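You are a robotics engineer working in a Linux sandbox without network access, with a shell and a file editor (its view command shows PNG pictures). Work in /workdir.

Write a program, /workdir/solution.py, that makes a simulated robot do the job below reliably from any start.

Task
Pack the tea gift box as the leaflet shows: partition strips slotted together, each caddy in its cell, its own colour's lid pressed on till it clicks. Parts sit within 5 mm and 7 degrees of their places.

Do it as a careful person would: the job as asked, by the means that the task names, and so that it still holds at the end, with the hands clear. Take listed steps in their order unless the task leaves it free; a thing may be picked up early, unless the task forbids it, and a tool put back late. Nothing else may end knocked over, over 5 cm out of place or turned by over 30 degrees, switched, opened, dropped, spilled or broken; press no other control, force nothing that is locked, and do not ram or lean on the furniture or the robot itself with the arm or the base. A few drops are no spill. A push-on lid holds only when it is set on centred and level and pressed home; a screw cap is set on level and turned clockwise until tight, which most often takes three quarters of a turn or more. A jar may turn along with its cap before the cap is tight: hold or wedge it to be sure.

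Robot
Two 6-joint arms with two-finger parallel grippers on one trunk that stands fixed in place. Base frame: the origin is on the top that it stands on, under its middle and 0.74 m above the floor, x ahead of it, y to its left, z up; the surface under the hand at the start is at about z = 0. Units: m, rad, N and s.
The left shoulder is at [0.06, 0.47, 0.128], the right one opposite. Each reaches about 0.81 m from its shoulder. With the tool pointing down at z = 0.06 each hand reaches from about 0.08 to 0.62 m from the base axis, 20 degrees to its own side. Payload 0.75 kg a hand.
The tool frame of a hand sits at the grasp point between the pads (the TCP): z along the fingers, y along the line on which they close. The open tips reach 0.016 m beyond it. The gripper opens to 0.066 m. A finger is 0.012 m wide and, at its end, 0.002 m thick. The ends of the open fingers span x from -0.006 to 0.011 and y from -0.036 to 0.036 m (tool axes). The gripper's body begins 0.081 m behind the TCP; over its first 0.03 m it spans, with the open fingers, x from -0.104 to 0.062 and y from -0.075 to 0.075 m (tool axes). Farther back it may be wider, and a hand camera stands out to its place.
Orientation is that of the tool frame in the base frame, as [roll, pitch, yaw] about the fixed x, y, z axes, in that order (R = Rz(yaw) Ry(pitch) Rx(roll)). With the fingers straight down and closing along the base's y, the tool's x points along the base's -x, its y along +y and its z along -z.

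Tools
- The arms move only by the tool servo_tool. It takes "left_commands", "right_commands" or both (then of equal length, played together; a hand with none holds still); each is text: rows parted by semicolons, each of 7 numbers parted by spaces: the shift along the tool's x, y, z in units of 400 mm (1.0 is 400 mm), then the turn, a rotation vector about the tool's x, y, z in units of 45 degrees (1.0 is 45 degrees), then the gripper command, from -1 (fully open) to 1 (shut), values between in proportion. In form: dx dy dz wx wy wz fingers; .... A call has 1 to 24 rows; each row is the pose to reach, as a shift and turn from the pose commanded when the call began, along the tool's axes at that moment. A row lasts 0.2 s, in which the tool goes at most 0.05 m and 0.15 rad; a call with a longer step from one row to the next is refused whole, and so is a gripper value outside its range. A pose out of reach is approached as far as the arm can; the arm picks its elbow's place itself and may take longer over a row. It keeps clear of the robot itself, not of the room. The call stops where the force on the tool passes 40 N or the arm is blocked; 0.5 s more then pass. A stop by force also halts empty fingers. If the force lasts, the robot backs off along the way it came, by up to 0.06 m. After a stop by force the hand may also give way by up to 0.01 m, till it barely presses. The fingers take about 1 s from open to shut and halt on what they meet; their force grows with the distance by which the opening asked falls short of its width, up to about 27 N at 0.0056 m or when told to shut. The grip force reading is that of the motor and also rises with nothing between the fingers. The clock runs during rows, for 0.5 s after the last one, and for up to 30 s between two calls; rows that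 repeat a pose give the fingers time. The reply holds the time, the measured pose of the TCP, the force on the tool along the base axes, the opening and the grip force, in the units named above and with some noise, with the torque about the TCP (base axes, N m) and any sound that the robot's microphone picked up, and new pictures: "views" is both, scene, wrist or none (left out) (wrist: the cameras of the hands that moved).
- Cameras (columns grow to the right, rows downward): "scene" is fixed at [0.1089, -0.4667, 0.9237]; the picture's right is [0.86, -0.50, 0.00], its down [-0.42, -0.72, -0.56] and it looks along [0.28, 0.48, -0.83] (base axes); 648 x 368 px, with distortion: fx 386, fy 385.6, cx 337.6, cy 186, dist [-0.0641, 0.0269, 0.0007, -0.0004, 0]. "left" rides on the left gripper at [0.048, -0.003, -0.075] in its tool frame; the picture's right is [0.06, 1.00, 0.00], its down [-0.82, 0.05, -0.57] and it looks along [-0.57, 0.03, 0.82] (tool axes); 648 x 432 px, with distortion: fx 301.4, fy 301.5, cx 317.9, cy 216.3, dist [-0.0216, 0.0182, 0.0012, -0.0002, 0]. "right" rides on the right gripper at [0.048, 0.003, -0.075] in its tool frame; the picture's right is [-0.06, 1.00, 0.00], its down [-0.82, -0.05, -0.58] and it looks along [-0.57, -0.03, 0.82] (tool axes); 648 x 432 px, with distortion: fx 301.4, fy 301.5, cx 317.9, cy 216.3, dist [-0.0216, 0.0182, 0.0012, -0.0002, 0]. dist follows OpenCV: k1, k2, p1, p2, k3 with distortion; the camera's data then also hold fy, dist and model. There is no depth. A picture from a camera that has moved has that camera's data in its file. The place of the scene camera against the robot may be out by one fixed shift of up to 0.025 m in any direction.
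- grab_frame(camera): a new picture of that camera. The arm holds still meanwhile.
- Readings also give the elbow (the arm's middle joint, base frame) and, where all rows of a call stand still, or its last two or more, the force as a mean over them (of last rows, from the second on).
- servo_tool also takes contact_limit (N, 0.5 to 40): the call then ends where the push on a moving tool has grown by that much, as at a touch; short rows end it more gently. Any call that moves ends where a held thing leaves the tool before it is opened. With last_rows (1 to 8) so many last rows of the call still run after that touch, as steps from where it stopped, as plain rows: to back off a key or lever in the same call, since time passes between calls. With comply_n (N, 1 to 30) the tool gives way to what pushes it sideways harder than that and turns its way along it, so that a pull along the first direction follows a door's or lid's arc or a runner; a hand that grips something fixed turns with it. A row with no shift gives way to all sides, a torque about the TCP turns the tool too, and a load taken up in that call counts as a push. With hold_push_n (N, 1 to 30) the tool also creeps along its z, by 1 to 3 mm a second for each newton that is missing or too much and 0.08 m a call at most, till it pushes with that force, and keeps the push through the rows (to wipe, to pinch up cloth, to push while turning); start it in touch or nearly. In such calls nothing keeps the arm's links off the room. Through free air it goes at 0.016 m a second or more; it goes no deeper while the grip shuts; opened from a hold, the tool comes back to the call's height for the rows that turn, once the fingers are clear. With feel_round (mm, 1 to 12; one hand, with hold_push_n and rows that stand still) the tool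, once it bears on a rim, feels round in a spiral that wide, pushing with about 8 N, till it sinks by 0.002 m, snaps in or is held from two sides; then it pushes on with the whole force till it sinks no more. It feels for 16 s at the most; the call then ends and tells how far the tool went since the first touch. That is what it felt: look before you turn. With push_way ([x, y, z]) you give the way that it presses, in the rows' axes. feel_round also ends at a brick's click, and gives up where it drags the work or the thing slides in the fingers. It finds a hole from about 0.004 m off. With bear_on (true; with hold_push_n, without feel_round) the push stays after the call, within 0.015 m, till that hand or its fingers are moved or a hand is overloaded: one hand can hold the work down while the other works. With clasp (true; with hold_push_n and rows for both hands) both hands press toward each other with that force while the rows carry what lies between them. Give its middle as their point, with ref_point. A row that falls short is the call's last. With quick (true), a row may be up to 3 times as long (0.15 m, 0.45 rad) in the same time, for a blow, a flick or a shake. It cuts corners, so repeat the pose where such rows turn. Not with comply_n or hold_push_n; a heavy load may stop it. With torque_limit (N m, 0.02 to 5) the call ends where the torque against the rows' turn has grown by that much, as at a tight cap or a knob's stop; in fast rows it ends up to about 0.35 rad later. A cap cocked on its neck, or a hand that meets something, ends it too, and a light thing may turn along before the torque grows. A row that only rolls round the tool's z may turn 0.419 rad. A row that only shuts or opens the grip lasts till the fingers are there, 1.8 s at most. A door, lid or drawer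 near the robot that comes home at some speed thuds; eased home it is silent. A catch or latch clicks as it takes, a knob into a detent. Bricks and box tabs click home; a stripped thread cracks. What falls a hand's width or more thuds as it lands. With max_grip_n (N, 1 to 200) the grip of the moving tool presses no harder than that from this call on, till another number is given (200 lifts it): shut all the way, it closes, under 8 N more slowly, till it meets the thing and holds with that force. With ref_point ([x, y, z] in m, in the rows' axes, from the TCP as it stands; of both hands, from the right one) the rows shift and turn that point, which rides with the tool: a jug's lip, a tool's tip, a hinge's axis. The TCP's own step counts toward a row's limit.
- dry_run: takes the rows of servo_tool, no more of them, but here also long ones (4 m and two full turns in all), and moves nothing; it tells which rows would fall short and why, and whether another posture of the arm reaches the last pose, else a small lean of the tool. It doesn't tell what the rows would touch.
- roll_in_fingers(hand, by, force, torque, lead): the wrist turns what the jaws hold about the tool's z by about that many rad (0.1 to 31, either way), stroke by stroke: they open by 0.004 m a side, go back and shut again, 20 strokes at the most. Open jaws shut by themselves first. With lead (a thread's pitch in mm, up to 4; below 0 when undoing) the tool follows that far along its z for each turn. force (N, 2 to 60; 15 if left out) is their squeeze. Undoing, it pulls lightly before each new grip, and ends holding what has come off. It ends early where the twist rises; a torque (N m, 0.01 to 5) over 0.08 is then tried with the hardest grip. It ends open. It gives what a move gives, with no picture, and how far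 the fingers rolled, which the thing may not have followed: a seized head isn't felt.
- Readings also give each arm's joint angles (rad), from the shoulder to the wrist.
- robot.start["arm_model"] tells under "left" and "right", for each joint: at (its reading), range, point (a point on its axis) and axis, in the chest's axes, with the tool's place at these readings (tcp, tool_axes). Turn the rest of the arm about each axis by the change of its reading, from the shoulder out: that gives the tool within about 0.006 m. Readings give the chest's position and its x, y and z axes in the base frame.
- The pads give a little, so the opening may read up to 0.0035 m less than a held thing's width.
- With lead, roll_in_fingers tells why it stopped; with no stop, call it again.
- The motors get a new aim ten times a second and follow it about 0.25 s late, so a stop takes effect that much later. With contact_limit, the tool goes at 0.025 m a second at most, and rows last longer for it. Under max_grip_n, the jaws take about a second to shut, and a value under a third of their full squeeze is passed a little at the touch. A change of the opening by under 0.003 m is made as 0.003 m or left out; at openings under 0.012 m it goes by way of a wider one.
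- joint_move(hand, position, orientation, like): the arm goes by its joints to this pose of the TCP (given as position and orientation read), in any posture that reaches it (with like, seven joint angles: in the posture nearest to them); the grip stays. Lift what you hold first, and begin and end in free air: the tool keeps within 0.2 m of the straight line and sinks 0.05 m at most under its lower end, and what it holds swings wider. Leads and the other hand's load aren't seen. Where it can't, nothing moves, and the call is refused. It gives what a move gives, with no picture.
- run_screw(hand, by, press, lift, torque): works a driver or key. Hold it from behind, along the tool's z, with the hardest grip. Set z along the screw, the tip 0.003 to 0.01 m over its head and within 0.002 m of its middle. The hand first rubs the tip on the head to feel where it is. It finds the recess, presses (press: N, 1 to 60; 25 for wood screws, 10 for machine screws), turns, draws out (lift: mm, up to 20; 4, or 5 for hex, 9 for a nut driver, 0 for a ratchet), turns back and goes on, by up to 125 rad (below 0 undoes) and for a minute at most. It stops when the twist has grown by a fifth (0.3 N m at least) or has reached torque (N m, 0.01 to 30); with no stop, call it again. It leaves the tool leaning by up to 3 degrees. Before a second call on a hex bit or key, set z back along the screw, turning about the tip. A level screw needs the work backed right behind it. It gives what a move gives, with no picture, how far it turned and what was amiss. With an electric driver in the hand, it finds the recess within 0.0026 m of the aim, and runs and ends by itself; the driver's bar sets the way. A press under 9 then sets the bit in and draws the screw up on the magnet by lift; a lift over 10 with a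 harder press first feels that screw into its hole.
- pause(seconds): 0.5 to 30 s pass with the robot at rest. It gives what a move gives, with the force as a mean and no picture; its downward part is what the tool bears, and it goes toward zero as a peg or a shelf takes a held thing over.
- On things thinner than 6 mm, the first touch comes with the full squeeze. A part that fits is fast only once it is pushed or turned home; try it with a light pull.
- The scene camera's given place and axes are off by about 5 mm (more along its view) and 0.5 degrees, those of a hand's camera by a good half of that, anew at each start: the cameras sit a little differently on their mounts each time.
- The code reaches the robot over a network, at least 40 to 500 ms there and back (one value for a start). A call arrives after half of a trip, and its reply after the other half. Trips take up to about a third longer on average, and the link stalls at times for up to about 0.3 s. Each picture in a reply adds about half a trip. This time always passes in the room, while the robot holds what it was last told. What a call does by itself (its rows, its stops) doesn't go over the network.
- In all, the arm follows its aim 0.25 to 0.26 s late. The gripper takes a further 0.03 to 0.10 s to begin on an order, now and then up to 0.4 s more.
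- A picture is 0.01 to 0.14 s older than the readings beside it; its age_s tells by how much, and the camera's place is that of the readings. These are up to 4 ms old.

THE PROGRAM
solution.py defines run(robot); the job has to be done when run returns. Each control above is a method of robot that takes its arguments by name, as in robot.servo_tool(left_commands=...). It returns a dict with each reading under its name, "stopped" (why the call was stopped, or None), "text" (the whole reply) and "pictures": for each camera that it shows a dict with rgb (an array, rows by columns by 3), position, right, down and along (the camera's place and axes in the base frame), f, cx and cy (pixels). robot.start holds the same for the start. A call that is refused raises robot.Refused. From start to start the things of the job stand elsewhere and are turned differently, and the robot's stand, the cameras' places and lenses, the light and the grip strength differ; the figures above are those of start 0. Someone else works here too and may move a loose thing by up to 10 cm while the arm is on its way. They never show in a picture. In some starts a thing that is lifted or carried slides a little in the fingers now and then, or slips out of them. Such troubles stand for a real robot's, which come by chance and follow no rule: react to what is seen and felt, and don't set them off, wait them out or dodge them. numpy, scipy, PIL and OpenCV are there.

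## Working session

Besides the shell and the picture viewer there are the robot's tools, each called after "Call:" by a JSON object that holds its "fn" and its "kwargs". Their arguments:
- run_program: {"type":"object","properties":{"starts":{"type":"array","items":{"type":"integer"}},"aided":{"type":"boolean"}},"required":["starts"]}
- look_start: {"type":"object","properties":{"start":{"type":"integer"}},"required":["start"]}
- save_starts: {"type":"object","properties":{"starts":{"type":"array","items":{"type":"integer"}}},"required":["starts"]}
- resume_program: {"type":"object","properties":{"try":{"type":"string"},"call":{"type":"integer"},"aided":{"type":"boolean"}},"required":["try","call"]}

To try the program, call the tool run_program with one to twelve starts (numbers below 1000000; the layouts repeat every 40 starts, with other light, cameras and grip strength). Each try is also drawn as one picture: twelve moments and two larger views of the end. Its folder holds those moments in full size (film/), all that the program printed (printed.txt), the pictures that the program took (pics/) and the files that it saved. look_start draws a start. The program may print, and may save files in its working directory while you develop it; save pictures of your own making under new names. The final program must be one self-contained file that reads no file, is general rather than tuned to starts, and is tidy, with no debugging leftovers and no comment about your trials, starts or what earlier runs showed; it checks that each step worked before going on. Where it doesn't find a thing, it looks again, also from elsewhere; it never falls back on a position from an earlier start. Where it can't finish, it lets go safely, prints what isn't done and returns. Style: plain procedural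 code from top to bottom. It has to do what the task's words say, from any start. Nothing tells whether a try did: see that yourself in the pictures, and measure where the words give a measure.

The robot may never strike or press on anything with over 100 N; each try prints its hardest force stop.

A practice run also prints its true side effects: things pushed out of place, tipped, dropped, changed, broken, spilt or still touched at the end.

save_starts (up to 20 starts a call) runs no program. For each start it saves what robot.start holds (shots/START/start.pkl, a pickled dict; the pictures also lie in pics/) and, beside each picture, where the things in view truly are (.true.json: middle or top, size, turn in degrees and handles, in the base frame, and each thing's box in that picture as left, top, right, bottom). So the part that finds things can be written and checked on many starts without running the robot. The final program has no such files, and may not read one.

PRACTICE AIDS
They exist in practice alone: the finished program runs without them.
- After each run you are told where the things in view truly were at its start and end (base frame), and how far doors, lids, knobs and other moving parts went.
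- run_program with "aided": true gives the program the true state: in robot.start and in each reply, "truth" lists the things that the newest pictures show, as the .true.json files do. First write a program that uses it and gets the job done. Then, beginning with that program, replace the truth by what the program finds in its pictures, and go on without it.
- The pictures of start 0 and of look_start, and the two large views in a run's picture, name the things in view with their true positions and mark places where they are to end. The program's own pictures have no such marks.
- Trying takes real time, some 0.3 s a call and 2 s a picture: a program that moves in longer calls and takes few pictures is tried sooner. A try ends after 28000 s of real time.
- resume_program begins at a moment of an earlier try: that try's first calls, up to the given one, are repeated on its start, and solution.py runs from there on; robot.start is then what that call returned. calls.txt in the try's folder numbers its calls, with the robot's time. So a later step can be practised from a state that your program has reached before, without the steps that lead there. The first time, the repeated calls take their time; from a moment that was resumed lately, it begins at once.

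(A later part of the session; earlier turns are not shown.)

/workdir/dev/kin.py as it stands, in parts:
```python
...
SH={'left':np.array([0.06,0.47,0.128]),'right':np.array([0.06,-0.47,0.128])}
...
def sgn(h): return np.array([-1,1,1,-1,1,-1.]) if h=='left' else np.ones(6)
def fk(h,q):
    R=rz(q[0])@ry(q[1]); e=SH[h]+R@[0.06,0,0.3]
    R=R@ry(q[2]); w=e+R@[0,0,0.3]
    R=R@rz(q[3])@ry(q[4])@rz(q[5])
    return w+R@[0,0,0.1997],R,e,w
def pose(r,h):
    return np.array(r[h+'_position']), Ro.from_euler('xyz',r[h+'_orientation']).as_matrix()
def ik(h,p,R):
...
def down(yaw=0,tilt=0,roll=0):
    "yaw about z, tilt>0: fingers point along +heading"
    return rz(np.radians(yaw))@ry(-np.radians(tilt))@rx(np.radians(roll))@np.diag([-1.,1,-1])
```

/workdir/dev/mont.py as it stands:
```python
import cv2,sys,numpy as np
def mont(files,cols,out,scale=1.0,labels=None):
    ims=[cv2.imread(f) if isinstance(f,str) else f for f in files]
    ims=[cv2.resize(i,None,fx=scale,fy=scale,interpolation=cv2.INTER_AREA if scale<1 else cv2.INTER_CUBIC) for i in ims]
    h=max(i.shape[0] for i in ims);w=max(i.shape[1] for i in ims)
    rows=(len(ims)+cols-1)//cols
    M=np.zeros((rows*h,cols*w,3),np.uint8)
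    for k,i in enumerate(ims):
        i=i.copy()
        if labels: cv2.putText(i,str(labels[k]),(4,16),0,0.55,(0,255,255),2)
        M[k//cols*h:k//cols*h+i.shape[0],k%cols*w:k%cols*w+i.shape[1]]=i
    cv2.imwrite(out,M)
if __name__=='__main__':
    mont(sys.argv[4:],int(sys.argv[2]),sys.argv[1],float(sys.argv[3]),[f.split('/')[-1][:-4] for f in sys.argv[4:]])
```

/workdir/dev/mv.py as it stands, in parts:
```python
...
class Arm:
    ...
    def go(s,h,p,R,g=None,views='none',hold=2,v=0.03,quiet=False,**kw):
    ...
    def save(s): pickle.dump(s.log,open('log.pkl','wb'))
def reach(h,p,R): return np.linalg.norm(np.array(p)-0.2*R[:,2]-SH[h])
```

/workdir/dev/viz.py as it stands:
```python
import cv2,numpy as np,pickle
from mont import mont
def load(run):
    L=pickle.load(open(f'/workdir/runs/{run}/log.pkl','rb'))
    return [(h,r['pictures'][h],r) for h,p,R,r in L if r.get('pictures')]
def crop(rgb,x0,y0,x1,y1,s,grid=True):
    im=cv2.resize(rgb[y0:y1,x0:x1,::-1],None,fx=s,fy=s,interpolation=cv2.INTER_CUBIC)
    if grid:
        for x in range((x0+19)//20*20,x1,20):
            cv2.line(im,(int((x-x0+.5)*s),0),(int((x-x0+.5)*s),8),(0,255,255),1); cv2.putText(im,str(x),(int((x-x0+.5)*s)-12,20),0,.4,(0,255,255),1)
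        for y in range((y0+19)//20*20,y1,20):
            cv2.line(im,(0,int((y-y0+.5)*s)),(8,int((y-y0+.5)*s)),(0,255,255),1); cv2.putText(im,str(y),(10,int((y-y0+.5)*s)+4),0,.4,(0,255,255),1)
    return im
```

View /workdir/tmp/m1.png

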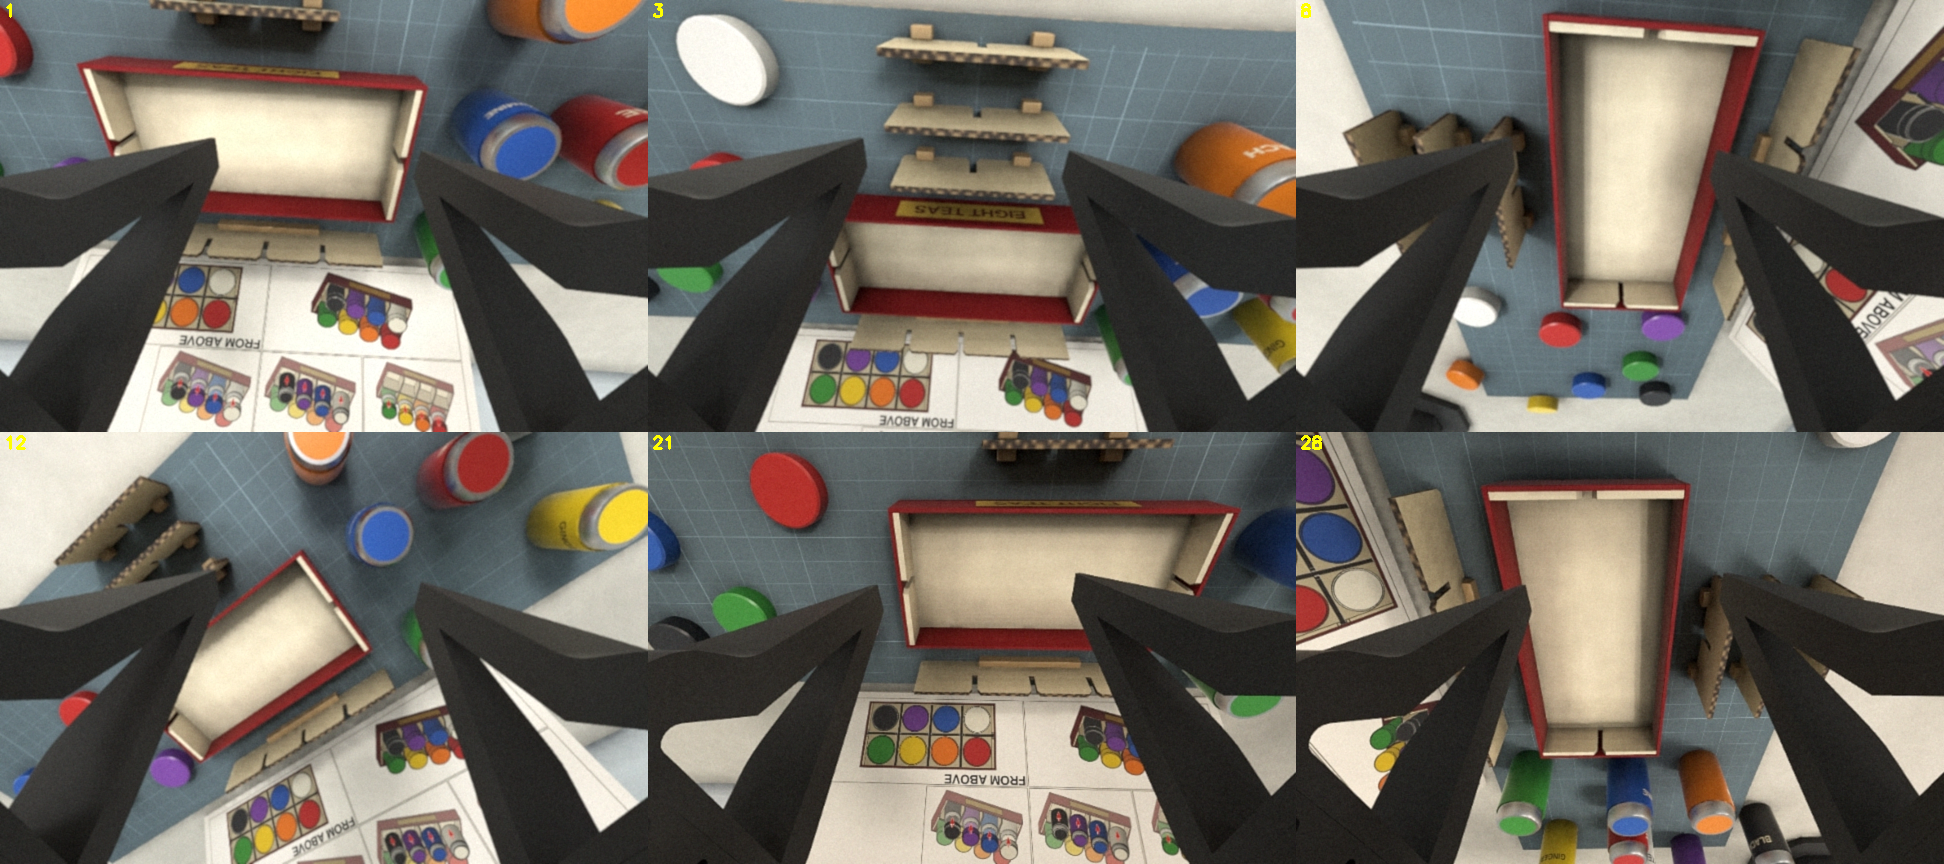

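```bash
cd /workdir; cat > solution.py <<'EOF'
import sys; sys.path.insert(0,'/workdir/dev')
from mv import *
import time
def run(robot):
    A=Arm(robot); rng=np.random.default_rng(1); D=[]
    T=robot.start['truth']; L=[t for t in T if t['name'].startswith('long')]
    t0=time.time()
    for h in SH:
        s=1 if h=='left' else -1
        o='right' if h=='left' else 'left'
        A.go(o,[0.25,-s*0.3,0.25],down(s*40),quiet=True)
        for k in range(22):
            while True:
                p=np.array([rng.uniform(.15,.45),s*rng.uniform(-.08,.35),0.125]); rad=np.degrees(np.arctan2(p[1]-s*.47,p[0]-.06))
                R=down(rad+rng.uniform(-50,50),rng.choice([0,10,20]))
                if .3<reach(h,p+[0,0,.05],R)<.59: break
            for dz,v in [(.05,.04),(0,.01),(0.03,.01)]:
                q0=np.array(A.r[h+'_joint angles'])[[0,1,3,4,5,6]]*sgn(h)
                r=A.go(h,p+[0,0,dz],R,v=v,quiet=True,hold=1)
                D.append((h,dz,q0,ik(h,*A.cmd[h]),ik(h,*pose(r,h))))
        A.go(h,[0.25,s*0.3,0.25],down(-s*40),quiet=True)
    print('real time',time.time()-t0, A.r['time'])
    pickle.dump(D,open('lag.pkl','wb'))
    if L:
        c=np.array(L[0]['centre'])-[.097,0,0]
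        h='right'; A.g[h]=1
        A.go(h,[c[0],c[1]-.04,.15],down(45),views='wrist')
        A.go(h,[c[0],c[1]-.04,.043],down(45),v=.01,views='wrist')
        A.go(h,[c[0]-.08,c[1]-.04,.043],down(45),v=.005,views='wrist',contact_limit=15)
        A.go(h,[c[0],c[1]-.04,.043],down(45),v=.01,views='wrist')
        A.go(h,[c[0],c[1]-.04,.15],down(45),views='wrist')
        A.go(h,[c[0],c[1]-.04,.15],down(45),g=-0.35,hold=4,views='wrist')
    A.save()
EOF
python - <<'EOF'
import sys; sys.path.insert(0,'/workdir/dev')
from kin import *
import pickle
E=[]
for s in range(40):
    d=pickle.load(open(f'/workdir/shots/{s}/start.pkl','rb'))
    for h in SH:
        q=np.array(d[h+'_joint angles'])[[0,1,3,4,5,6]]*sgn(h); E.append(fk(h,q)[0]-pose(d,h)[0])
E=np.array(E)*1000; print(E.mean(0),E.std(0),abs(E).max(0)); print(d.keys()); print({k:v for k,v in d['pictures']['left'].items() if k!='rgb'})
EOF
```

```text
[ 0.21915935 -0.08350575 -0.14359531] [0.25681158 0.42932599 0.31517078] [0.75725147 0.97636138 1.03921309]
dict_keys(['stopped', 'text', 'time', 'left_position', 'left_orientation', 'left_contact_force', 'left_torque', 'left_gripper_width', 'left_gripper_force', 'left_joint angles', 'left_elbow', 'right_position', 'right_orientation', 'right_contact_force', 'right_torque', 'right_gripper_width', 'right_gripper_force', 'right_joint angles', 'right_elbow', 'chest position', 'chest axes', 'pictures', 'arm_model'])
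{'position': array([0.2943, 0.0839, 0.2974]), 'right': array([-0.0564,  0.9983,  0.0141]), 'down': array([0.8223, 0.0385, 0.5678]), 'along': array([ 0.5663,  0.0436, -0.823 ]), 'f': 301.4, 'cx': 317.9, 'cy': 216.3, 'fy': 301.5, 'dist': array([-0.0216,  0.0182,  0.0012, -0.0002,  0.    ]), 'model': 'radial', 'age_s': 0.039}
```

Call:
{"fn": "run_program", "kwargs": {"starts": [0,4,7], "aided": true}}

```text
start 0: the program ran to its end; ended at 277 s after 142 calls; force stops 0; side effects: none; picture: runs/009_start0/film.png
truly, at the start (base frame, m): long partition strip middle [0.497, -0.05, 0.031], turned -90.0 degrees; short partition strip middle [0.234, -0.05, 0.031], turned -90.0 degrees; short partition strip middle [0.272, -0.05, 0.031], turned -90.0 degrees; short partition strip middle [0.31, -0.05, 0.031], turned -90.0 degrees; tea caddy middle [0.546, 0.212, 0.039], turned 67.0 degrees; tea caddy middle [0.25, 0.132, 0.043], turned 33.0 degrees; tea caddy middle [0.396, 0.265, 0.043], turned -111.0 degrees; tea caddy middle [0.474, 0.118, 0.043], turned -110.0 degrees; tea caddy middle [0.479, 0.288, 0.043], turned 65.0 degrees; tea caddy middle [0.372, 0.12, 0.043], turned -78.0 degrees; tea caddy middle [0.245, 0.289, 0.043], turned 71.0 degrees; tea caddy middle [0.166, 0.366, 0.035], turned 159.0 degrees; red caddy lid middle [0.372, -0.22, 0.016], turned -90.0 degrees; orange caddy lid middle [0.257, -0.301, 0.016], turned 14.0 degrees; green caddy lid middle [0.462, -0.387, 0.016], turned -55.0 degrees; white caddy lid middle [0.16, -0.168, 0.008], turned 2.0 degrees
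truly, at the end (base frame, m): long partition strip middle [0.497, -0.05, 0.031], turned -90.0 degrees; short partition strip middle [0.234, -0.05, 0.031], turned -90.0 degrees; short partition strip middle [0.272, -0.05, 0.031], turned -90.0 degrees; short partition strip middle [0.31, -0.05, 0.031], turned -90.0 degrees; tea caddy middle [0.546, 0.212, 0.039], turned 67.0 degrees; tea caddy middle [0.25, 0.132, 0.043], turned 33.0 degrees; tea caddy middle [0.396, 0.265, 0.043], turned -111.0 degrees; tea caddy middle [0.474, 0.118, 0.043], turned -110.0 degrees; tea caddy middle [0.479, 0.288, 0.043], turned 65.0 degrees; tea caddy middle [0.372, 0.12, 0.043], turned -78.0 degrees; tea caddy middle [0.245, 0.289, 0.043], turned 71.0 degrees; tea caddy middle [0.166, 0.366, 0.035], turned 159.0 degrees; red caddy lid middle [0.372, -0.22, 0.016], turned -90.0 degrees; orange caddy lid middle [0.257, -0.301, 0.016], turned 14.0 degrees; green caddy lid middle [0.462, -0.387, 0.016], turned -55.0 degrees; white caddy lid middle [0.16, -0.168, 0.008], turned 2.0 degrees
real time 79.74375891685486 263.2
right t 266.2 [ 0.4  -0.09  0.15] err [-0.5 -1.1  0.2] deg [-0.11 -0.02 -0.22] F [-12.7, -14.1, -5.2] w 0.0  
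right t 269.6 [ 0.4   -0.09   0.043] err [1.3 1.6 5.7] deg [ 0.3  -0.43 -0.1 ] F [2.6, 2.0, 4.2] w 0.0  
right t 271.5 [ 0.32  -0.09   0.043] err [ 65.7  -0.9 -10. ] deg [-1.12  0.75 -0.1 ] F [-6.1, -7.8, -1.5] w 0.0 stopped in row 5 (right hand): the force on the tool changed by as much as was asked; the commanded pose now lies on the row's line, as far along as the tool got 
right t 273.0 [ 0.4   -0.09   0.043] err [2.3 0.7 4.5] deg [ 0.35 -0.22  0.01] F [-8.5, -7.1, -0.7] w 0.0  
right t 275.0 [ 0.4  -0.09  0.15] err [  3.2  -1.3 -11.8] deg [-0.66  0.71  0.01] F [3.1, 2.7, -5.6] w 0.0  
right t 277.3 [ 0.4  -0.09  0.15] err [ 3.3 -1.3 -9.7] deg [-0.66  0.71  0.01] F [2.1, 0.9, -5.3] w 0.044

start 4: the program ran to its end; ended at 285 s after 142 calls; force stops 0; side effects: none; picture: runs/009_start4/film.png
truly, at the start (base frame, m): long partition strip middle [0.497, 0.0, 0.031], turned -90.0 degrees; short partition strip middle [0.234, 0.0, 0.031], turned -90.0 degrees; short partition strip middle [0.272, 0.0, 0.031], turned -90.0 degrees; short partition strip middle [0.31, 0.0, 0.031], turned -90.0 degrees; tea caddy middle [0.46, 0.339, 0.043], turned -68.0 degrees; tea caddy middle [0.218, 0.154, 0.043], turned 106.0 degrees; tea caddy middle [0.461, 0.246, 0.043], turned -104.0 degrees; tea caddy middle [0.452, 0.17, 0.043], turned -102.0 degrees; tea caddy middle [0.582, 0.258, 0.023], turned 90.0 degrees; tea caddy middle [0.377, 0.198, 0.043], turned 89.0 degrees; tea caddy middle [0.242, 0.316, 0.043], turned -79.0 degrees; tea caddy middle [0.292, 0.246, 0.043], turned -90.0 degrees; red caddy lid middle [0.372, -0.17, 0.016], turned -90.0 degrees; orange caddy lid middle [0.226, -0.144, 0.016], turned -108.0 degrees; yellow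 caddy lid middle [0.261, -0.264, 0.016], turned -43.0 degrees; green caddy lid middle [0.485, -0.235, 0.016], turned -94.0 degrees
truly, at the end (base frame, m): long partition strip middle [0.497, 0.0, 0.031], turned -90.0 degrees; short partition strip middle [0.234, 0.0, 0.031], turned -90.0 degrees; short partition strip middle [0.272, 0.0, 0.031], turned -90.0 degrees; short partition strip middle [0.31, 0.0, 0.031], turned -90.0 degrees; tea caddy middle [0.46, 0.339, 0.043], turned -68.0 degrees; tea caddy middle [0.218, 0.154, 0.043], turned 106.0 degrees; tea caddy middle [0.461, 0.246, 0.043], turned -104.0 degrees; tea caddy middle [0.452, 0.17, 0.043], turned -102.0 degrees; tea caddy middle [0.582, 0.258, 0.023], turned 90.0 degrees; tea caddy middle [0.353, 0.259, 0.043], turned 92.0 degrees; tea caddy middle [0.242, 0.316, 0.043], turned -79.0 degrees; tea caddy middle [0.292, 0.246, 0.043], turned -90.0 degrees; red caddy lid middle [0.372, -0.17, 0.016], turned -90.0 degrees; orange caddy lid middle [0.226, -0.144, 0.016], turned -108.0 degrees; yellow caddy lid middle [0.261, -0.264, 0.016], turned -43.0 degrees; green caddy lid middle [0.485, -0.235, 0.016], turned -94.0 degrees
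real time 80.16139221191406 270.7
right t 274.0 [ 0.4  -0.04  0.15] err [ 2.3 -0.7  1.6] deg [ 0.15  0.15 -0.22] F [-15.5, -18.6, -6.7] w 0.0  
right t 277.5 [ 0.4   -0.04   0.043] err [1.1 0.8 1.7] deg [0.15 0.15 0.01] F [5.7, 5.8, 4.1] w 0.0  
right t 279.1 [ 0.32  -0.04   0.043] err [71.3 -1.8 -8.6] deg [-0.74  0.8  -0.22] F [-10.0, -12.6, -0.7] w 0.0 stopped in row 4 (right hand): the force on the tool changed by as much as was asked; the commanded pose now lies on the row's line, as far along as the tool got 
right t 280.8 [ 0.4   -0.04   0.043] err [-0.3  1.1  1.8] deg [-0.02  0.15 -0.33] F [-11.7, -15.9, -0.8] w 0.0  
right t 282.8 [ 0.4  -0.04  0.15] err [-1.2 -0.1 -3. ] deg [-0.38  0.43 -0.22] F [-10.6, -13.0, -5.6] w 0.0  
right t 285.2 [ 0.4  -0.04  0.15] err [-0.7  0.3 -3.3] deg [-0.3   0.27  0.07] F [-4.1, -5.0, -3.3] w 0.0447

start 7: the program ran to its end; ended at 271 s after 142 calls; force stops 0; side effects: none; picture: runs/009_start7/film.png
truly, at the start (base frame, m): long partition strip middle [0.447, 0.0, 0.031], turned -90.0 degrees; short partition strip middle [0.184, 0.0, 0.031], turned -90.0 degrees; short partition strip middle [0.222, 0.0, 0.031], turned -90.0 degrees; short partition strip middle [0.26, 0.0, 0.031], turned -90.0 degrees; tea caddy middle [0.305, 0.238, 0.043], turned 164.0 degrees; tea caddy middle [0.148, 0.181, 0.039], turned -145.0 degrees; tea caddy middle [0.383, 0.357, 0.043], turned 101.0 degrees; tea caddy middle [0.428, 0.179, 0.043], turned -110.0 degrees; tea caddy middle [0.454, 0.267, 0.043], turned -100.0 degrees; tea caddy middle [0.322, 0.17, 0.043], turned -78.0 degrees; tea caddy middle [0.183, 0.262, 0.043], turned 98.0 degrees; tea caddy middle [0.124, 0.336, 0.023], turned 93.0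 degrees; red caddy lid middle [0.331, -0.158, 0.016], turned 83.0 degrees; orange caddy lid middle [0.227, -0.353, 0.016], turned 87.0 degrees; yellow caddy lid middle [0.241, -0.148, 0.016], turned 12.0 degrees; green caddy lid middle [0.349, -0.389, 0.014], turned -165.0 degrees
truly, at the end (base frame, m): long partition strip middle [0.447, 0.0, 0.031], turned -90.0 degrees; short partition strip middle [0.184, 0.0, 0.031], turned -90.0 degrees; short partition strip middle [0.222, 0.0, 0.031], turned -90.0 degrees; short partition strip middle [0.26, 0.0, 0.031], turned -90.0 degrees; tea caddy middle [0.305, 0.238, 0.043], turned 164.0 degrees; tea caddy middle [0.148, 0.181, 0.039], turned -145.0 degrees; tea caddy middle [0.383, 0.357, 0.043], turned 101.0 degrees; tea caddy middle [0.428, 0.179, 0.043], turned -110.0 degrees; tea caddy middle [0.454, 0.267, 0.043], turned -100.0 degrees; tea caddy middle [0.322, 0.17, 0.043], turned -78.0 degrees; tea caddy middle [0.183, 0.262, 0.043], turned 98.0 degrees; tea caddy middle [0.124, 0.336, 0.023], turned 93.0 degrees; red caddy lid middle [0.331, -0.158, 0.016], turned 83.0 degrees; orange caddy lid middle [0.227, -0.353, 0.016], turned 87.0 degrees; yellow caddy lid middle [0.241, -0.148, 0.016], turned 12.0 degrees; green caddy lid middle [0.349, -0.389, 0.014], turned -165.0 degrees
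real time 78.28616857528687 257.4
right t 260.5 [ 0.35 -0.04  0.15] err [-1.  -0.9  1. ] deg [0.02 0.27 0.01] F [-5.7, -8.8, -0.4] w 0.0  
right t 263.8 [ 0.35  -0.04   0.043] err [0.6 0.7 6.3] deg [ 0.63 -0.18 -0.16] F [2.5, 2.3, 4.3] w 0.0  
right t 265.5 [ 0.27  -0.04   0.043] err [64.8 -2.5 -8.6] deg [-0.75  0.63 -0.33] F [-6.3, -9.5, -2.5] w 0.0 stopped in row 5 (right hand): the force on the tool changed by as much as was asked; the commanded pose now lies on the row's line, as far along as the tool got 
right t 266.9 [ 0.35  -0.04   0.043] err [ 1.4 -1.4  3.5] deg [ 0.43 -0.06  0.13] F [-9.8, -13.1, -0.5] w 0.0  
right t 268.8 [ 0.35 -0.04  0.15] err [  2.5   1.1 -12.8] deg [-0.87  0.83  0.07] F [-0.5, 0.0, -7.1] w 0.0  
right t 271.1 [ 0.35 -0.04  0.15] err [ 2.7  1.5 -9. ] deg [-0.71  0.75  0.18] F [6.0, 9.8, -0.1] w 0.0442
```

```bash
cd /workdir; cat > tmp/lag.py <<'EOF'
import sys; sys.path.insert(0,'/workdir/dev')
from kin import *
import pickle
np.set_printoptions(linewidth=200,suppress=True,precision=1)
for s in (0,4,7):
    D=pickle.load(open(f'/workdir/runs/009_start{s}/lag.pkl','rb'))
    for h in SH:
        d=[x for x in D if x[0]==h]
        q0=np.array([x[2] for x in d]);qc=np.array([x[3] for x in d]);qm=np.array([x[4] for x in d]);dz=np.array([x[1] for x in d])
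        lag=(qc-qm)*1000; mv=(qm-q0)*1000
        print(s,h)
        for name,sel in [('fast',dz==.05),('slow',dz!=.05)]:
          print('  ',name,' | '.join('%5.1f(%3.1f) %5.1f(%3.1f)'%(*(lambda a:(a.mean(),a.std()) if len(a) else (0,0))(lag[sel&(mv[:,j]>8),j]),*(lambda a:(a.mean(),a.std()) if len(a) else (0,0))(lag[sel&(mv[:,j]<-8),j])) for j in range(6)))
        if s==0 and h=='left':
            for k in np.argsort(qm[:,1]): print(dz[k],(qm[k]).round(2).tolist(),mv[k],lag[k])
EOF
python tmp/lag.py
```

```text
0 left
   fast   0.8(2.8)  -1.8(3.7) |   9.0(2.5)  -3.7(9.0) |   0.2(8.0)  -9.1(3.8) |   0.4(5.0)   0.7(5.1) |   3.5(3.6)   0.2(2.6) |   0.3(4.1)  -3.3(5.8)
   slow   0.0(0.0)   0.0(0.0) |   8.5(2.4)  -8.2(4.4) |   6.2(3.1)  -9.7(3.9) |   1.2(6.8)  -1.4(6.4) |   4.1(3.1)  -4.8(3.2) |   1.9(5.0)  -3.3(4.6)
0.05 [-0.76, -0.55, 2.25, -0.01, 1.42, -0.02] [ -28.4 -668.9  513.2  174.6  424.1 -555.6] [ -6.6   2.4   2.4   8.4  11.4 -11.5]
0.03 [-0.76, -0.54, 2.33, -0.01, 1.35, -0.02] [  0.4 -26.  -63.6   1.3 109.1  -3.8] [ -5.4   2.4 -12.5   5.7  10.2  -5.3]
0.0 [-0.76, -0.51, 2.39, -0.01, 1.24, -0.02] [  -2.2   35.3  142.3    0.5 -180.2   -4.5] [-4.8  8.8  4.8  6.5  5.5 -7.5]
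0.05 [-0.35, -0.4, 2.2, -0.28, 1.12, 0.89] [ 539.6 -597.5  860.  -283.3 -508.1 1775.6] [ 0.7 -3.9 -0.7  8.5  0.4 -2.1]
0.03 [-0.35, -0.39, 2.26, -0.3, 1.05, 0.92] [ -0.8 -27.7 -58.3  17.7 101.2 -34. ] [ -1.9  -2.4 -16.   14.9   4.2  -9.9]
0.05 [-0.86, -0.36, 2.12, -0.1, 1.23, 0.6] [-368.5 -584.4  568.7  -95.1 -154.1 1267.3] [-6.1 -0.1  4.6  0.3 -1.7 -1.9]
0.0 [-0.35, -0.36, 2.32, -0.32, 0.94, 0.95] [   2.9   42.2  131.7  -36.1 -175.1   64.1] [-3.5  8.   0.2 12.1 -3.  -5.4]
0.03 [-0.86, -0.34, 2.2, -0.11, 1.15, 0.61] [  0.8 -26.5 -55.7   1.6 101.3  -8.4] [ -0.4  -3.9 -12.    3.7   7.1  -6.5]
0.0 [-0.86, -0.32, 2.25, -0.11, 1.05, 0.62] [  -1.5   43.8  130.8  -10.7 -183.8   25.2] [-1.1  5.2  6.4  0.2 -0.4 -3.2]
0.05 [-1.26, -0.29, 2.06, 0.12, 1.23, -0.72] [-603.4 -299.3  237.9  121.5  -89.8 -522. ] [-4.   5.9 -4.4 -2.   1.4 -5. ]
0.03 [-1.27, -0.26, 2.12, 0.13, 1.16, -0.74] [ -3.2 -18.6 -58.8  -2.   98.5   5. ] [ -0.1  -5.4 -10.1 -10.2   5.6   8. ]
0.0 [-1.26, -0.24, 2.18, 0.13, 1.06, -0.74] [  -0.6   43.4  121.3   13.5 -173.9  -29.4] [-3.7 11.8  2.2 -5.1 -1.8 -2.4]
0.05 [-0.68, -0.15, 1.93, -0.12, 1.22, 0.71] [ 380.6 -614.5  756.3 -224.6 -145.3 1353.6] [  1.1 -12.9   8.4   0.4   3.6   4.3]
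0.03 [-0.68, -0.14, 2.0, -0.13, 1.16, 0.73] [  6.6 -15.9 -51.1  -0.2  91.1  -2.1] [ -6.   -9.5 -12.3   7.8   4.7 -12.4]
0.0 [-0.68, -0.12, 2.06, -0.13, 1.06, 0.73] [  -0.9   25.2  125.7   -9.2 -161.4   22.6] [ 1.6 10.1  5.5  0.6 -5.4  2. ]
0.05 [-1.34, -0.12, 1.93, 0.29, 1.11, -0.93] [-713.5 -117.2   96.3  295.9 -212.5 -128.4] [  6.7   5.8 -16.3  -6.4   4.1  10.4]
0.03 [-1.33, -0.08, 1.97, 0.31, 1.04, -0.96] [  2.8 -20.  -50.8 -14.3  90.3  27.7] [  2.4 -12.7  -8.5 -11.8   1.7  10.4]
0.05 [-0.52, -0.08, 1.86, -0.08, 1.21, 0.44] [ -43.4 -219.2  200.3  -69.7 -148.8 1086.3] [-1.8 -7.5 -3.5  3.   2.6  2.8]
0.05 [-0.82, -0.06, 1.86, -0.31, 1.16, 1.08] [ 388.1 -100.9   24.4 -575.3  135.2 1860.4] [ -0.3  10.6 -10.4  -0.6   0.7  -1.1]
0.0 [-1.34, -0.06, 2.03, 0.32, 0.95, -0.98] [   3.    53.    94.6   30.4 -152.5  -51.4] [ 4.2  5.3  6.2 -5.7 -4.8  1.1]
0.03 [-0.52, -0.06, 1.92, -0.08, 1.14, 0.45] [  0.2 -13.  -51.9   0.   90.1  -4.4] [ -1.3  -8.3 -14.    6.1   8.2  -3. ]
0.0 [-0.52, -0.05, 1.98, -0.08, 1.05, 0.45] [   0.1   24.8  118.4   -7.8 -164.    16.8] [-1.2 11.2  2.   2.8 -2.9  0.8]
0.05 [-0.62, -0.03, 1.79, -0.0, 1.38, -0.81] [ -107.2    25.3  -133.1    79.4   244.7 -1256.9] [-2.   8.8 -8.9  4.6  5.  -2.4]
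0.05 [-1.25, -0.03, 1.83, 0.32, 1.17, -1.08] [  22.8 -304.8  343.7  228.9  -78.4 -587.4] [ 2.6 -7.6  2.9 -1.8 -2.  -4.4]
0.03 [-0.83, -0.03, 1.91, -0.33, 1.09, 1.1] [  0.6 -20.3 -42.9  12.4  83.4 -34.1] [  0.3  -9.9 -10.8   3.8   3.5  -4.7]
0.05 [-0.66, -0.02, 1.77, -0.0, 1.39, -0.19] [  99.9  517.7 -558.8    2.4   34.1 -168. ] [-1.2  7.7 -3.7  2.6  1.6 -6.2]
0.03 [-1.25, -0.01, 1.89, 0.33, 1.1, -1.12] [ -0.3 -10.7 -53.4 -13.1  85.6  27.2] [ -0.2 -11.9  -6.9  -7.1   1.4   5.1]
0.0 [-0.83, -0.01, 1.96, -0.34, 1.01, 1.14] [   0.5   55.5   96.1  -30.4 -150.6   60.3] [ 0.3  3.9 10.3 -0.2 -6.8 -0.5]
0.05 [-1.21, -0.0, 1.78, 0.25, 1.09, -0.76] [ -865.4   383.9  -479.2   547.     43.8 -1684.1] [ 2.2  9.4 -5.7 -3.1  0.2  1.4]
0.03 [-0.62, 0.0, 1.84, -0.01, 1.32, -0.81] [  0.7 -10.9 -52.6  -0.7  90.5  -0.4] [ -1.9 -11.   -7.9   5.7   4.4  -2.9]
0.0 [-1.25, 0.0, 1.94, 0.35, 1.02, -1.15] [   1.6   29.7  115.8   29.8 -152.4  -61.8] [ 0.8 12.   4.  -3.6 -6.3 -2.4]
0.03 [-0.66, 0.01, 1.83, -0.0, 1.32, -0.2] [ -1.  -15.1 -41.5   0.6  81.   -1.8] [ -0.3  -6.6 -13.4   2.4   6.2  -0.5]
0.0 [-0.62, 0.01, 1.89, -0.01, 1.22, -0.81] [  -1.9   41.6  108.5   -0.4 -159.1   -1.7] [-1.3  8.4  5.5  5.4 -1.4 -2.6]
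0.0 [-0.66, 0.02, 1.87, -0.0, 1.24, -0.2] [  -0.4   39.6  106.5    0.7 -153.1   -8. ] [-0.9  9.4 13.   2.3 -9.7 -1.2]
0.05 [-0.74, 0.03, 1.75, 0.21, 1.08, -0.66] [  -59.1   160.5  -249.2   336.1   -78.4 -1390.4] [ -5.7   9.3  -8.2   8.3  -0.7 -10.5]
0.03 [-1.21, 0.04, 1.84, 0.26, 1.02, -0.78] [  5.4 -11.3 -47.6 -14.9  84.4  28.2] [  0.4 -12.2 -12.3  -8.2   4.4   5.7]
0.0 [-1.22, 0.05, 1.89, 0.28, 0.94, -0.81] [  -3.1   44.4  109.2   31.1 -154.   -54. ] [ 5.9 11.2  2.4 -7.1 -5.5  5.4]
0.03 [-0.74, 0.06, 1.8, 0.22, 1.01, -0.68] [  0.2 -13.6 -47.5 -12.3  84.3  23.5] [-4.  -9.7 -9.   3.   1.4 -3. ]
0.05 [-1.05, 0.07, 1.69, -0.11, 1.26, 0.72] [  49.3 -182.1  128.5 -332.5  192.3 1380.4] [  3.  -17.8   8.8  -2.4   1.2   2.2]
0.0 [-0.74, 0.07, 1.85, 0.24, 0.92, -0.71] [  -3.5   45.6  101.    26.5 -152.7  -51.3] [-3.4  9.3  5.9  6.7 -5.6 -6.5]
0.05 [-0.74, 0.08, 1.69, -0.17, 1.06, 0.52] [ 512.8   84.3 -196.3 -504.8  -36.7 1632.8] [ 2.4  8.2 -7.9 -1.  -1.  -0.1]
0.03 [-1.04, 0.08, 1.76, -0.12, 1.19, 0.74] [ -0.   -7.7 -47.3   0.5  83.3  -5.7] [  0.4 -12.5 -13.4   1.8   7.   -5.6]
0.0 [-1.04, 0.08, 1.81, -0.12, 1.11, 0.74] [   2.6   12.8  124.6   -8.9 -151.9   20.3] [ 0.8  9.9  4.9 -3.  -4.2  2.3]
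0.05 [-0.47, 0.1, 1.62, -0.01, 1.42, -0.65] [ 264.4   37.4 -186.8 -233.5  406.6   32.1] [ -4.6  13.4 -10.2   8.5   3.2  -8.3]
0.05 [-1.14, 0.11, 1.63, -0.14, 1.31, 0.95] [ -25.3 -262.8  309.  -138.2 -154.8 1284.7] [ -1.3 -15.9  10.4  -9.7  -4.5   7.6]
0.03 [-0.73, 0.11, 1.74, -0.18, 1.0, 0.54] [  1.8  -9.6 -48.7   9.7  82.5 -16.1] [ -1.5 -14.   -9.4   3.8   2.7  -7. ]
0.03 [-1.14, 0.12, 1.7, -0.14, 1.23, 0.97] [ -1.2  -5.6 -47.2   0.1  79.   -8.2] [  1.6 -10.3 -12.2  -7.9   7.2   6.2]
0.0 [-0.73, 0.12, 1.79, -0.19, 0.91, 0.56] [   2.    43.2  103.5  -20.7 -151.8   38.3] [ 0.3  8.   5.6  0.5 -6.4 -2.7]
0.0 [-1.14, 0.12, 1.75, -0.14, 1.15, 0.98] [  -1.9   10.3  125.    -6.9 -157.1   20.4] [  1.3  11.6   6.9 -12.6  -5.6  12. ]
0.03 [-0.47, 0.14, 1.66, -0.01, 1.35, -0.65] [ -1.5  -0.9 -55.2   1.4  84.4  -0.4] [ -3.7 -16.4  -3.7   7.6   4.4  -8.8]
0.0 [-0.47, 0.14, 1.72, -0.01, 1.27, -0.65] [   0.8   39.3  105.5    0.8 -152.4   -0.4] [-4.1  8.8  8.9  8.2 -5.5 -8.8]
0.05 [-0.49, 0.18, 1.51, -0.0, 1.45, -0.67] [ 847.8  260.9 -464.5 -309.1  405.6  285.7] [-1.5  9.1 -8.6  4.1  0.1 -3.6]
0.05 [-1.09, 0.21, 1.51, 0.21, 1.13, -0.64] [ -267.6   233.1  -399.6   531.5    36.6 -1739.9] [-3.5 10.8 -9.3  3.5  3.2 -6.2]
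0.0 [-0.49, 0.22, 1.61, -0.01, 1.3, -0.67] [   0.2   35.6  107.    -0.1 -149.6    0.9] [-1.9  5.5  9.5  5.1 -7.2 -5.8]
0.03 [-0.49, 0.22, 1.56, -0.0, 1.39, -0.67] [ -0.6  -0.9 -54.2   1.5  83.2  -1.4] [ -1.1 -17.9  -4.7   3.5   1.2  -4.5]
0.05 [-1.27, 0.25, 1.43, 0.08, 1.31, -0.49] [ -229.5   169.   -326.    204.7   117.8 -1223.8] [ 1.3  3.7 -5.6 -3.1 -0.2  0.8]
0.03 [-1.1, 0.25, 1.56, 0.22, 1.07, -0.66] [ -1.7  -3.4 -47.9  -4.6  79.2  12.4] [ -1.3 -18.6  -7.5  -2.7   5.4   1.8]
0.0 [-1.09, 0.25, 1.61, 0.22, 0.99, -0.67] [  -0.2   41.9  101.2   18.4 -144.7  -36.1] [-2.9  5.7  7.8  3.4 -3.3 -8.3]
0.0 [-1.27, 0.27, 1.54, 0.09, 1.16, -0.5] [   1.    24.9  113.     4.9 -146.9  -10.1] [ 0.8  8.8  6.5 -2.6 -7.3 -4.7]
0.03 [-1.28, 0.27, 1.49, 0.09, 1.25, -0.5] [ -3.1  -1.1 -52.5   0.8  84.4  -0.8] [  2.9 -12.8 -10.5  -6.6   0.3   5.4]
0.05 [-1.11, 0.35, 1.27, 0.0, 1.52, -0.33] [-254.7  690.1 -918.2  110.1  363.  -945.3] [ -0.9   6.7 -15.   -4.1   9.   -2.7]
0.03 [-1.11, 0.37, 1.33, 0.0, 1.46, -0.33] [  1.1  -1.9 -58.9  -0.6  80.9  -0.6] [-1.7 -7.6 -8.1 -2.4  2.2 -3.4]
0.0 [-1.11, 0.37, 1.39, 0.0, 1.38, -0.33] [  -0.4   19.4  113.9   -0.3 -138.2   -1.3] [-1.2  8.6  6.6 -2.7 -8.7 -2.6]
0.05 [-1.07, 0.44, 1.13, 0.11, 1.42, -0.64] [ 199.   700.7 -986.3  -21.3  265.1   93.2] [  6.   12.1 -17.2  -3.8   6.7   3.3]
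0.0 [-1.07, 0.46, 1.25, 0.11, 1.28, -0.65] [   1.8   20.3  117.2    2.4 -144.   -10.5] [ 4.2  4.8 11.8 -0.7 -8.  -5. ]
0.03 [-1.06, 0.46, 1.18, 0.11, 1.37, -0.65] [  2.2  -1.3 -66.1   1.6  85.3   3.9] [ 1.8 -9.4  2.2 -4.5 -4.3 -0.3]
0 right
   fast   1.5(3.5)   0.5(4.7) |   8.5(6.4)  -4.3(4.8) |   0.3(5.3) -12.7(8.5) |   3.6(5.7)   1.1(4.9) |   5.7(4.5)  -0.1(4.7) |   2.8(4.1)  -3.3(6.1)
   slow  -8.8(0.0)   4.6(2.2) |   9.8(3.9)  -7.2(5.0) |   5.6(4.1) -11.8(4.6) |   5.3(4.9)   2.0(5.2) |   6.1(3.8)  -3.6(4.0) |  -1.2(6.1)  -2.8(5.5)
4 left
   fast   2.6(3.6)  -3.5(3.4) |   7.6(2.4)  -4.2(8.3) |  -0.5(6.4)  -9.7(4.7) |  -0.2(6.5)  -0.4(5.3) |   4.2(5.1)   1.8(4.7) |   1.0(4.6)  -3.4(4.8)
   slow   0.0(0.0)   0.0(0.0) |   8.5(2.4)  -8.7(3.7) |   5.0(2.8) -11.7(3.1) |   0.8(6.7)  -3.6(5.8) |   5.8(3.0)  -1.9(3.8) |   3.8(4.8)  -1.3(4.5)
4 right
   fast   1.1(2.6)  -1.3(4.4) |  10.3(4.2)  -6.1(5.6) |  -2.1(6.3) -11.9(5.6) |   0.6(5.4)   2.4(4.7) |   4.9(4.7)   2.2(4.8) |   2.8(4.5)  -3.5(5.1)
   slow   0.0(0.0)   4.2(0.0) |  10.1(2.8)  -5.4(5.7) |   5.3(3.4) -11.6(2.8) |   4.6(6.4)   0.9(7.3) |   3.3(2.3)  -3.8(3.6) |   0.2(6.5)  -6.0(6.8)
7 left
   fast  -1.2(4.1)  -1.5(4.7) |   6.2(4.3)  -4.2(8.8) |   0.9(8.2)  -7.9(6.8) |  -2.2(4.6)  -0.3(5.0) |   2.9(5.2)  -0.2(6.5) |  -0.5(4.5)  -2.8(5.7)
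   slow   0.0(0.0)   0.0(0.0) |   8.3(3.5)  -8.0(4.5) |   6.6(3.9)  -9.3(3.6) |  -0.4(5.9)  -3.4(6.7) |   2.9(3.1)  -5.0(3.8) |   2.4(5.8)  -3.4(4.2)
7 right
   fast   1.4(1.9)  -0.1(4.6) |  10.0(4.5)  -3.4(4.8) |  -2.3(5.7) -16.7(8.5) |   2.0(5.9)  -0.2(4.1) |   5.6(7.3)   3.4(5.5) |   3.7(3.2)  -4.0(5.9)
   slow   0.0(0.0)   1.1(0.0) |  10.1(3.5)  -5.6(4.8) |   5.7(5.2) -12.1(4.0) |   4.2(4.8)   1.1(3.0) |   3.7(4.3)  -3.4(5.2) |   1.3(6.5)  -5.2(4.4)
```

```bash
cd /workdir/dev; python -c "
from viz import *
P=load('009_start0')
mont([P[k][1]['rgb'][:,:,::-1] for k in range(6)],3,'/workdir/tmp/m1.png',labels=range(6))
"
```

```text
(no output)
```

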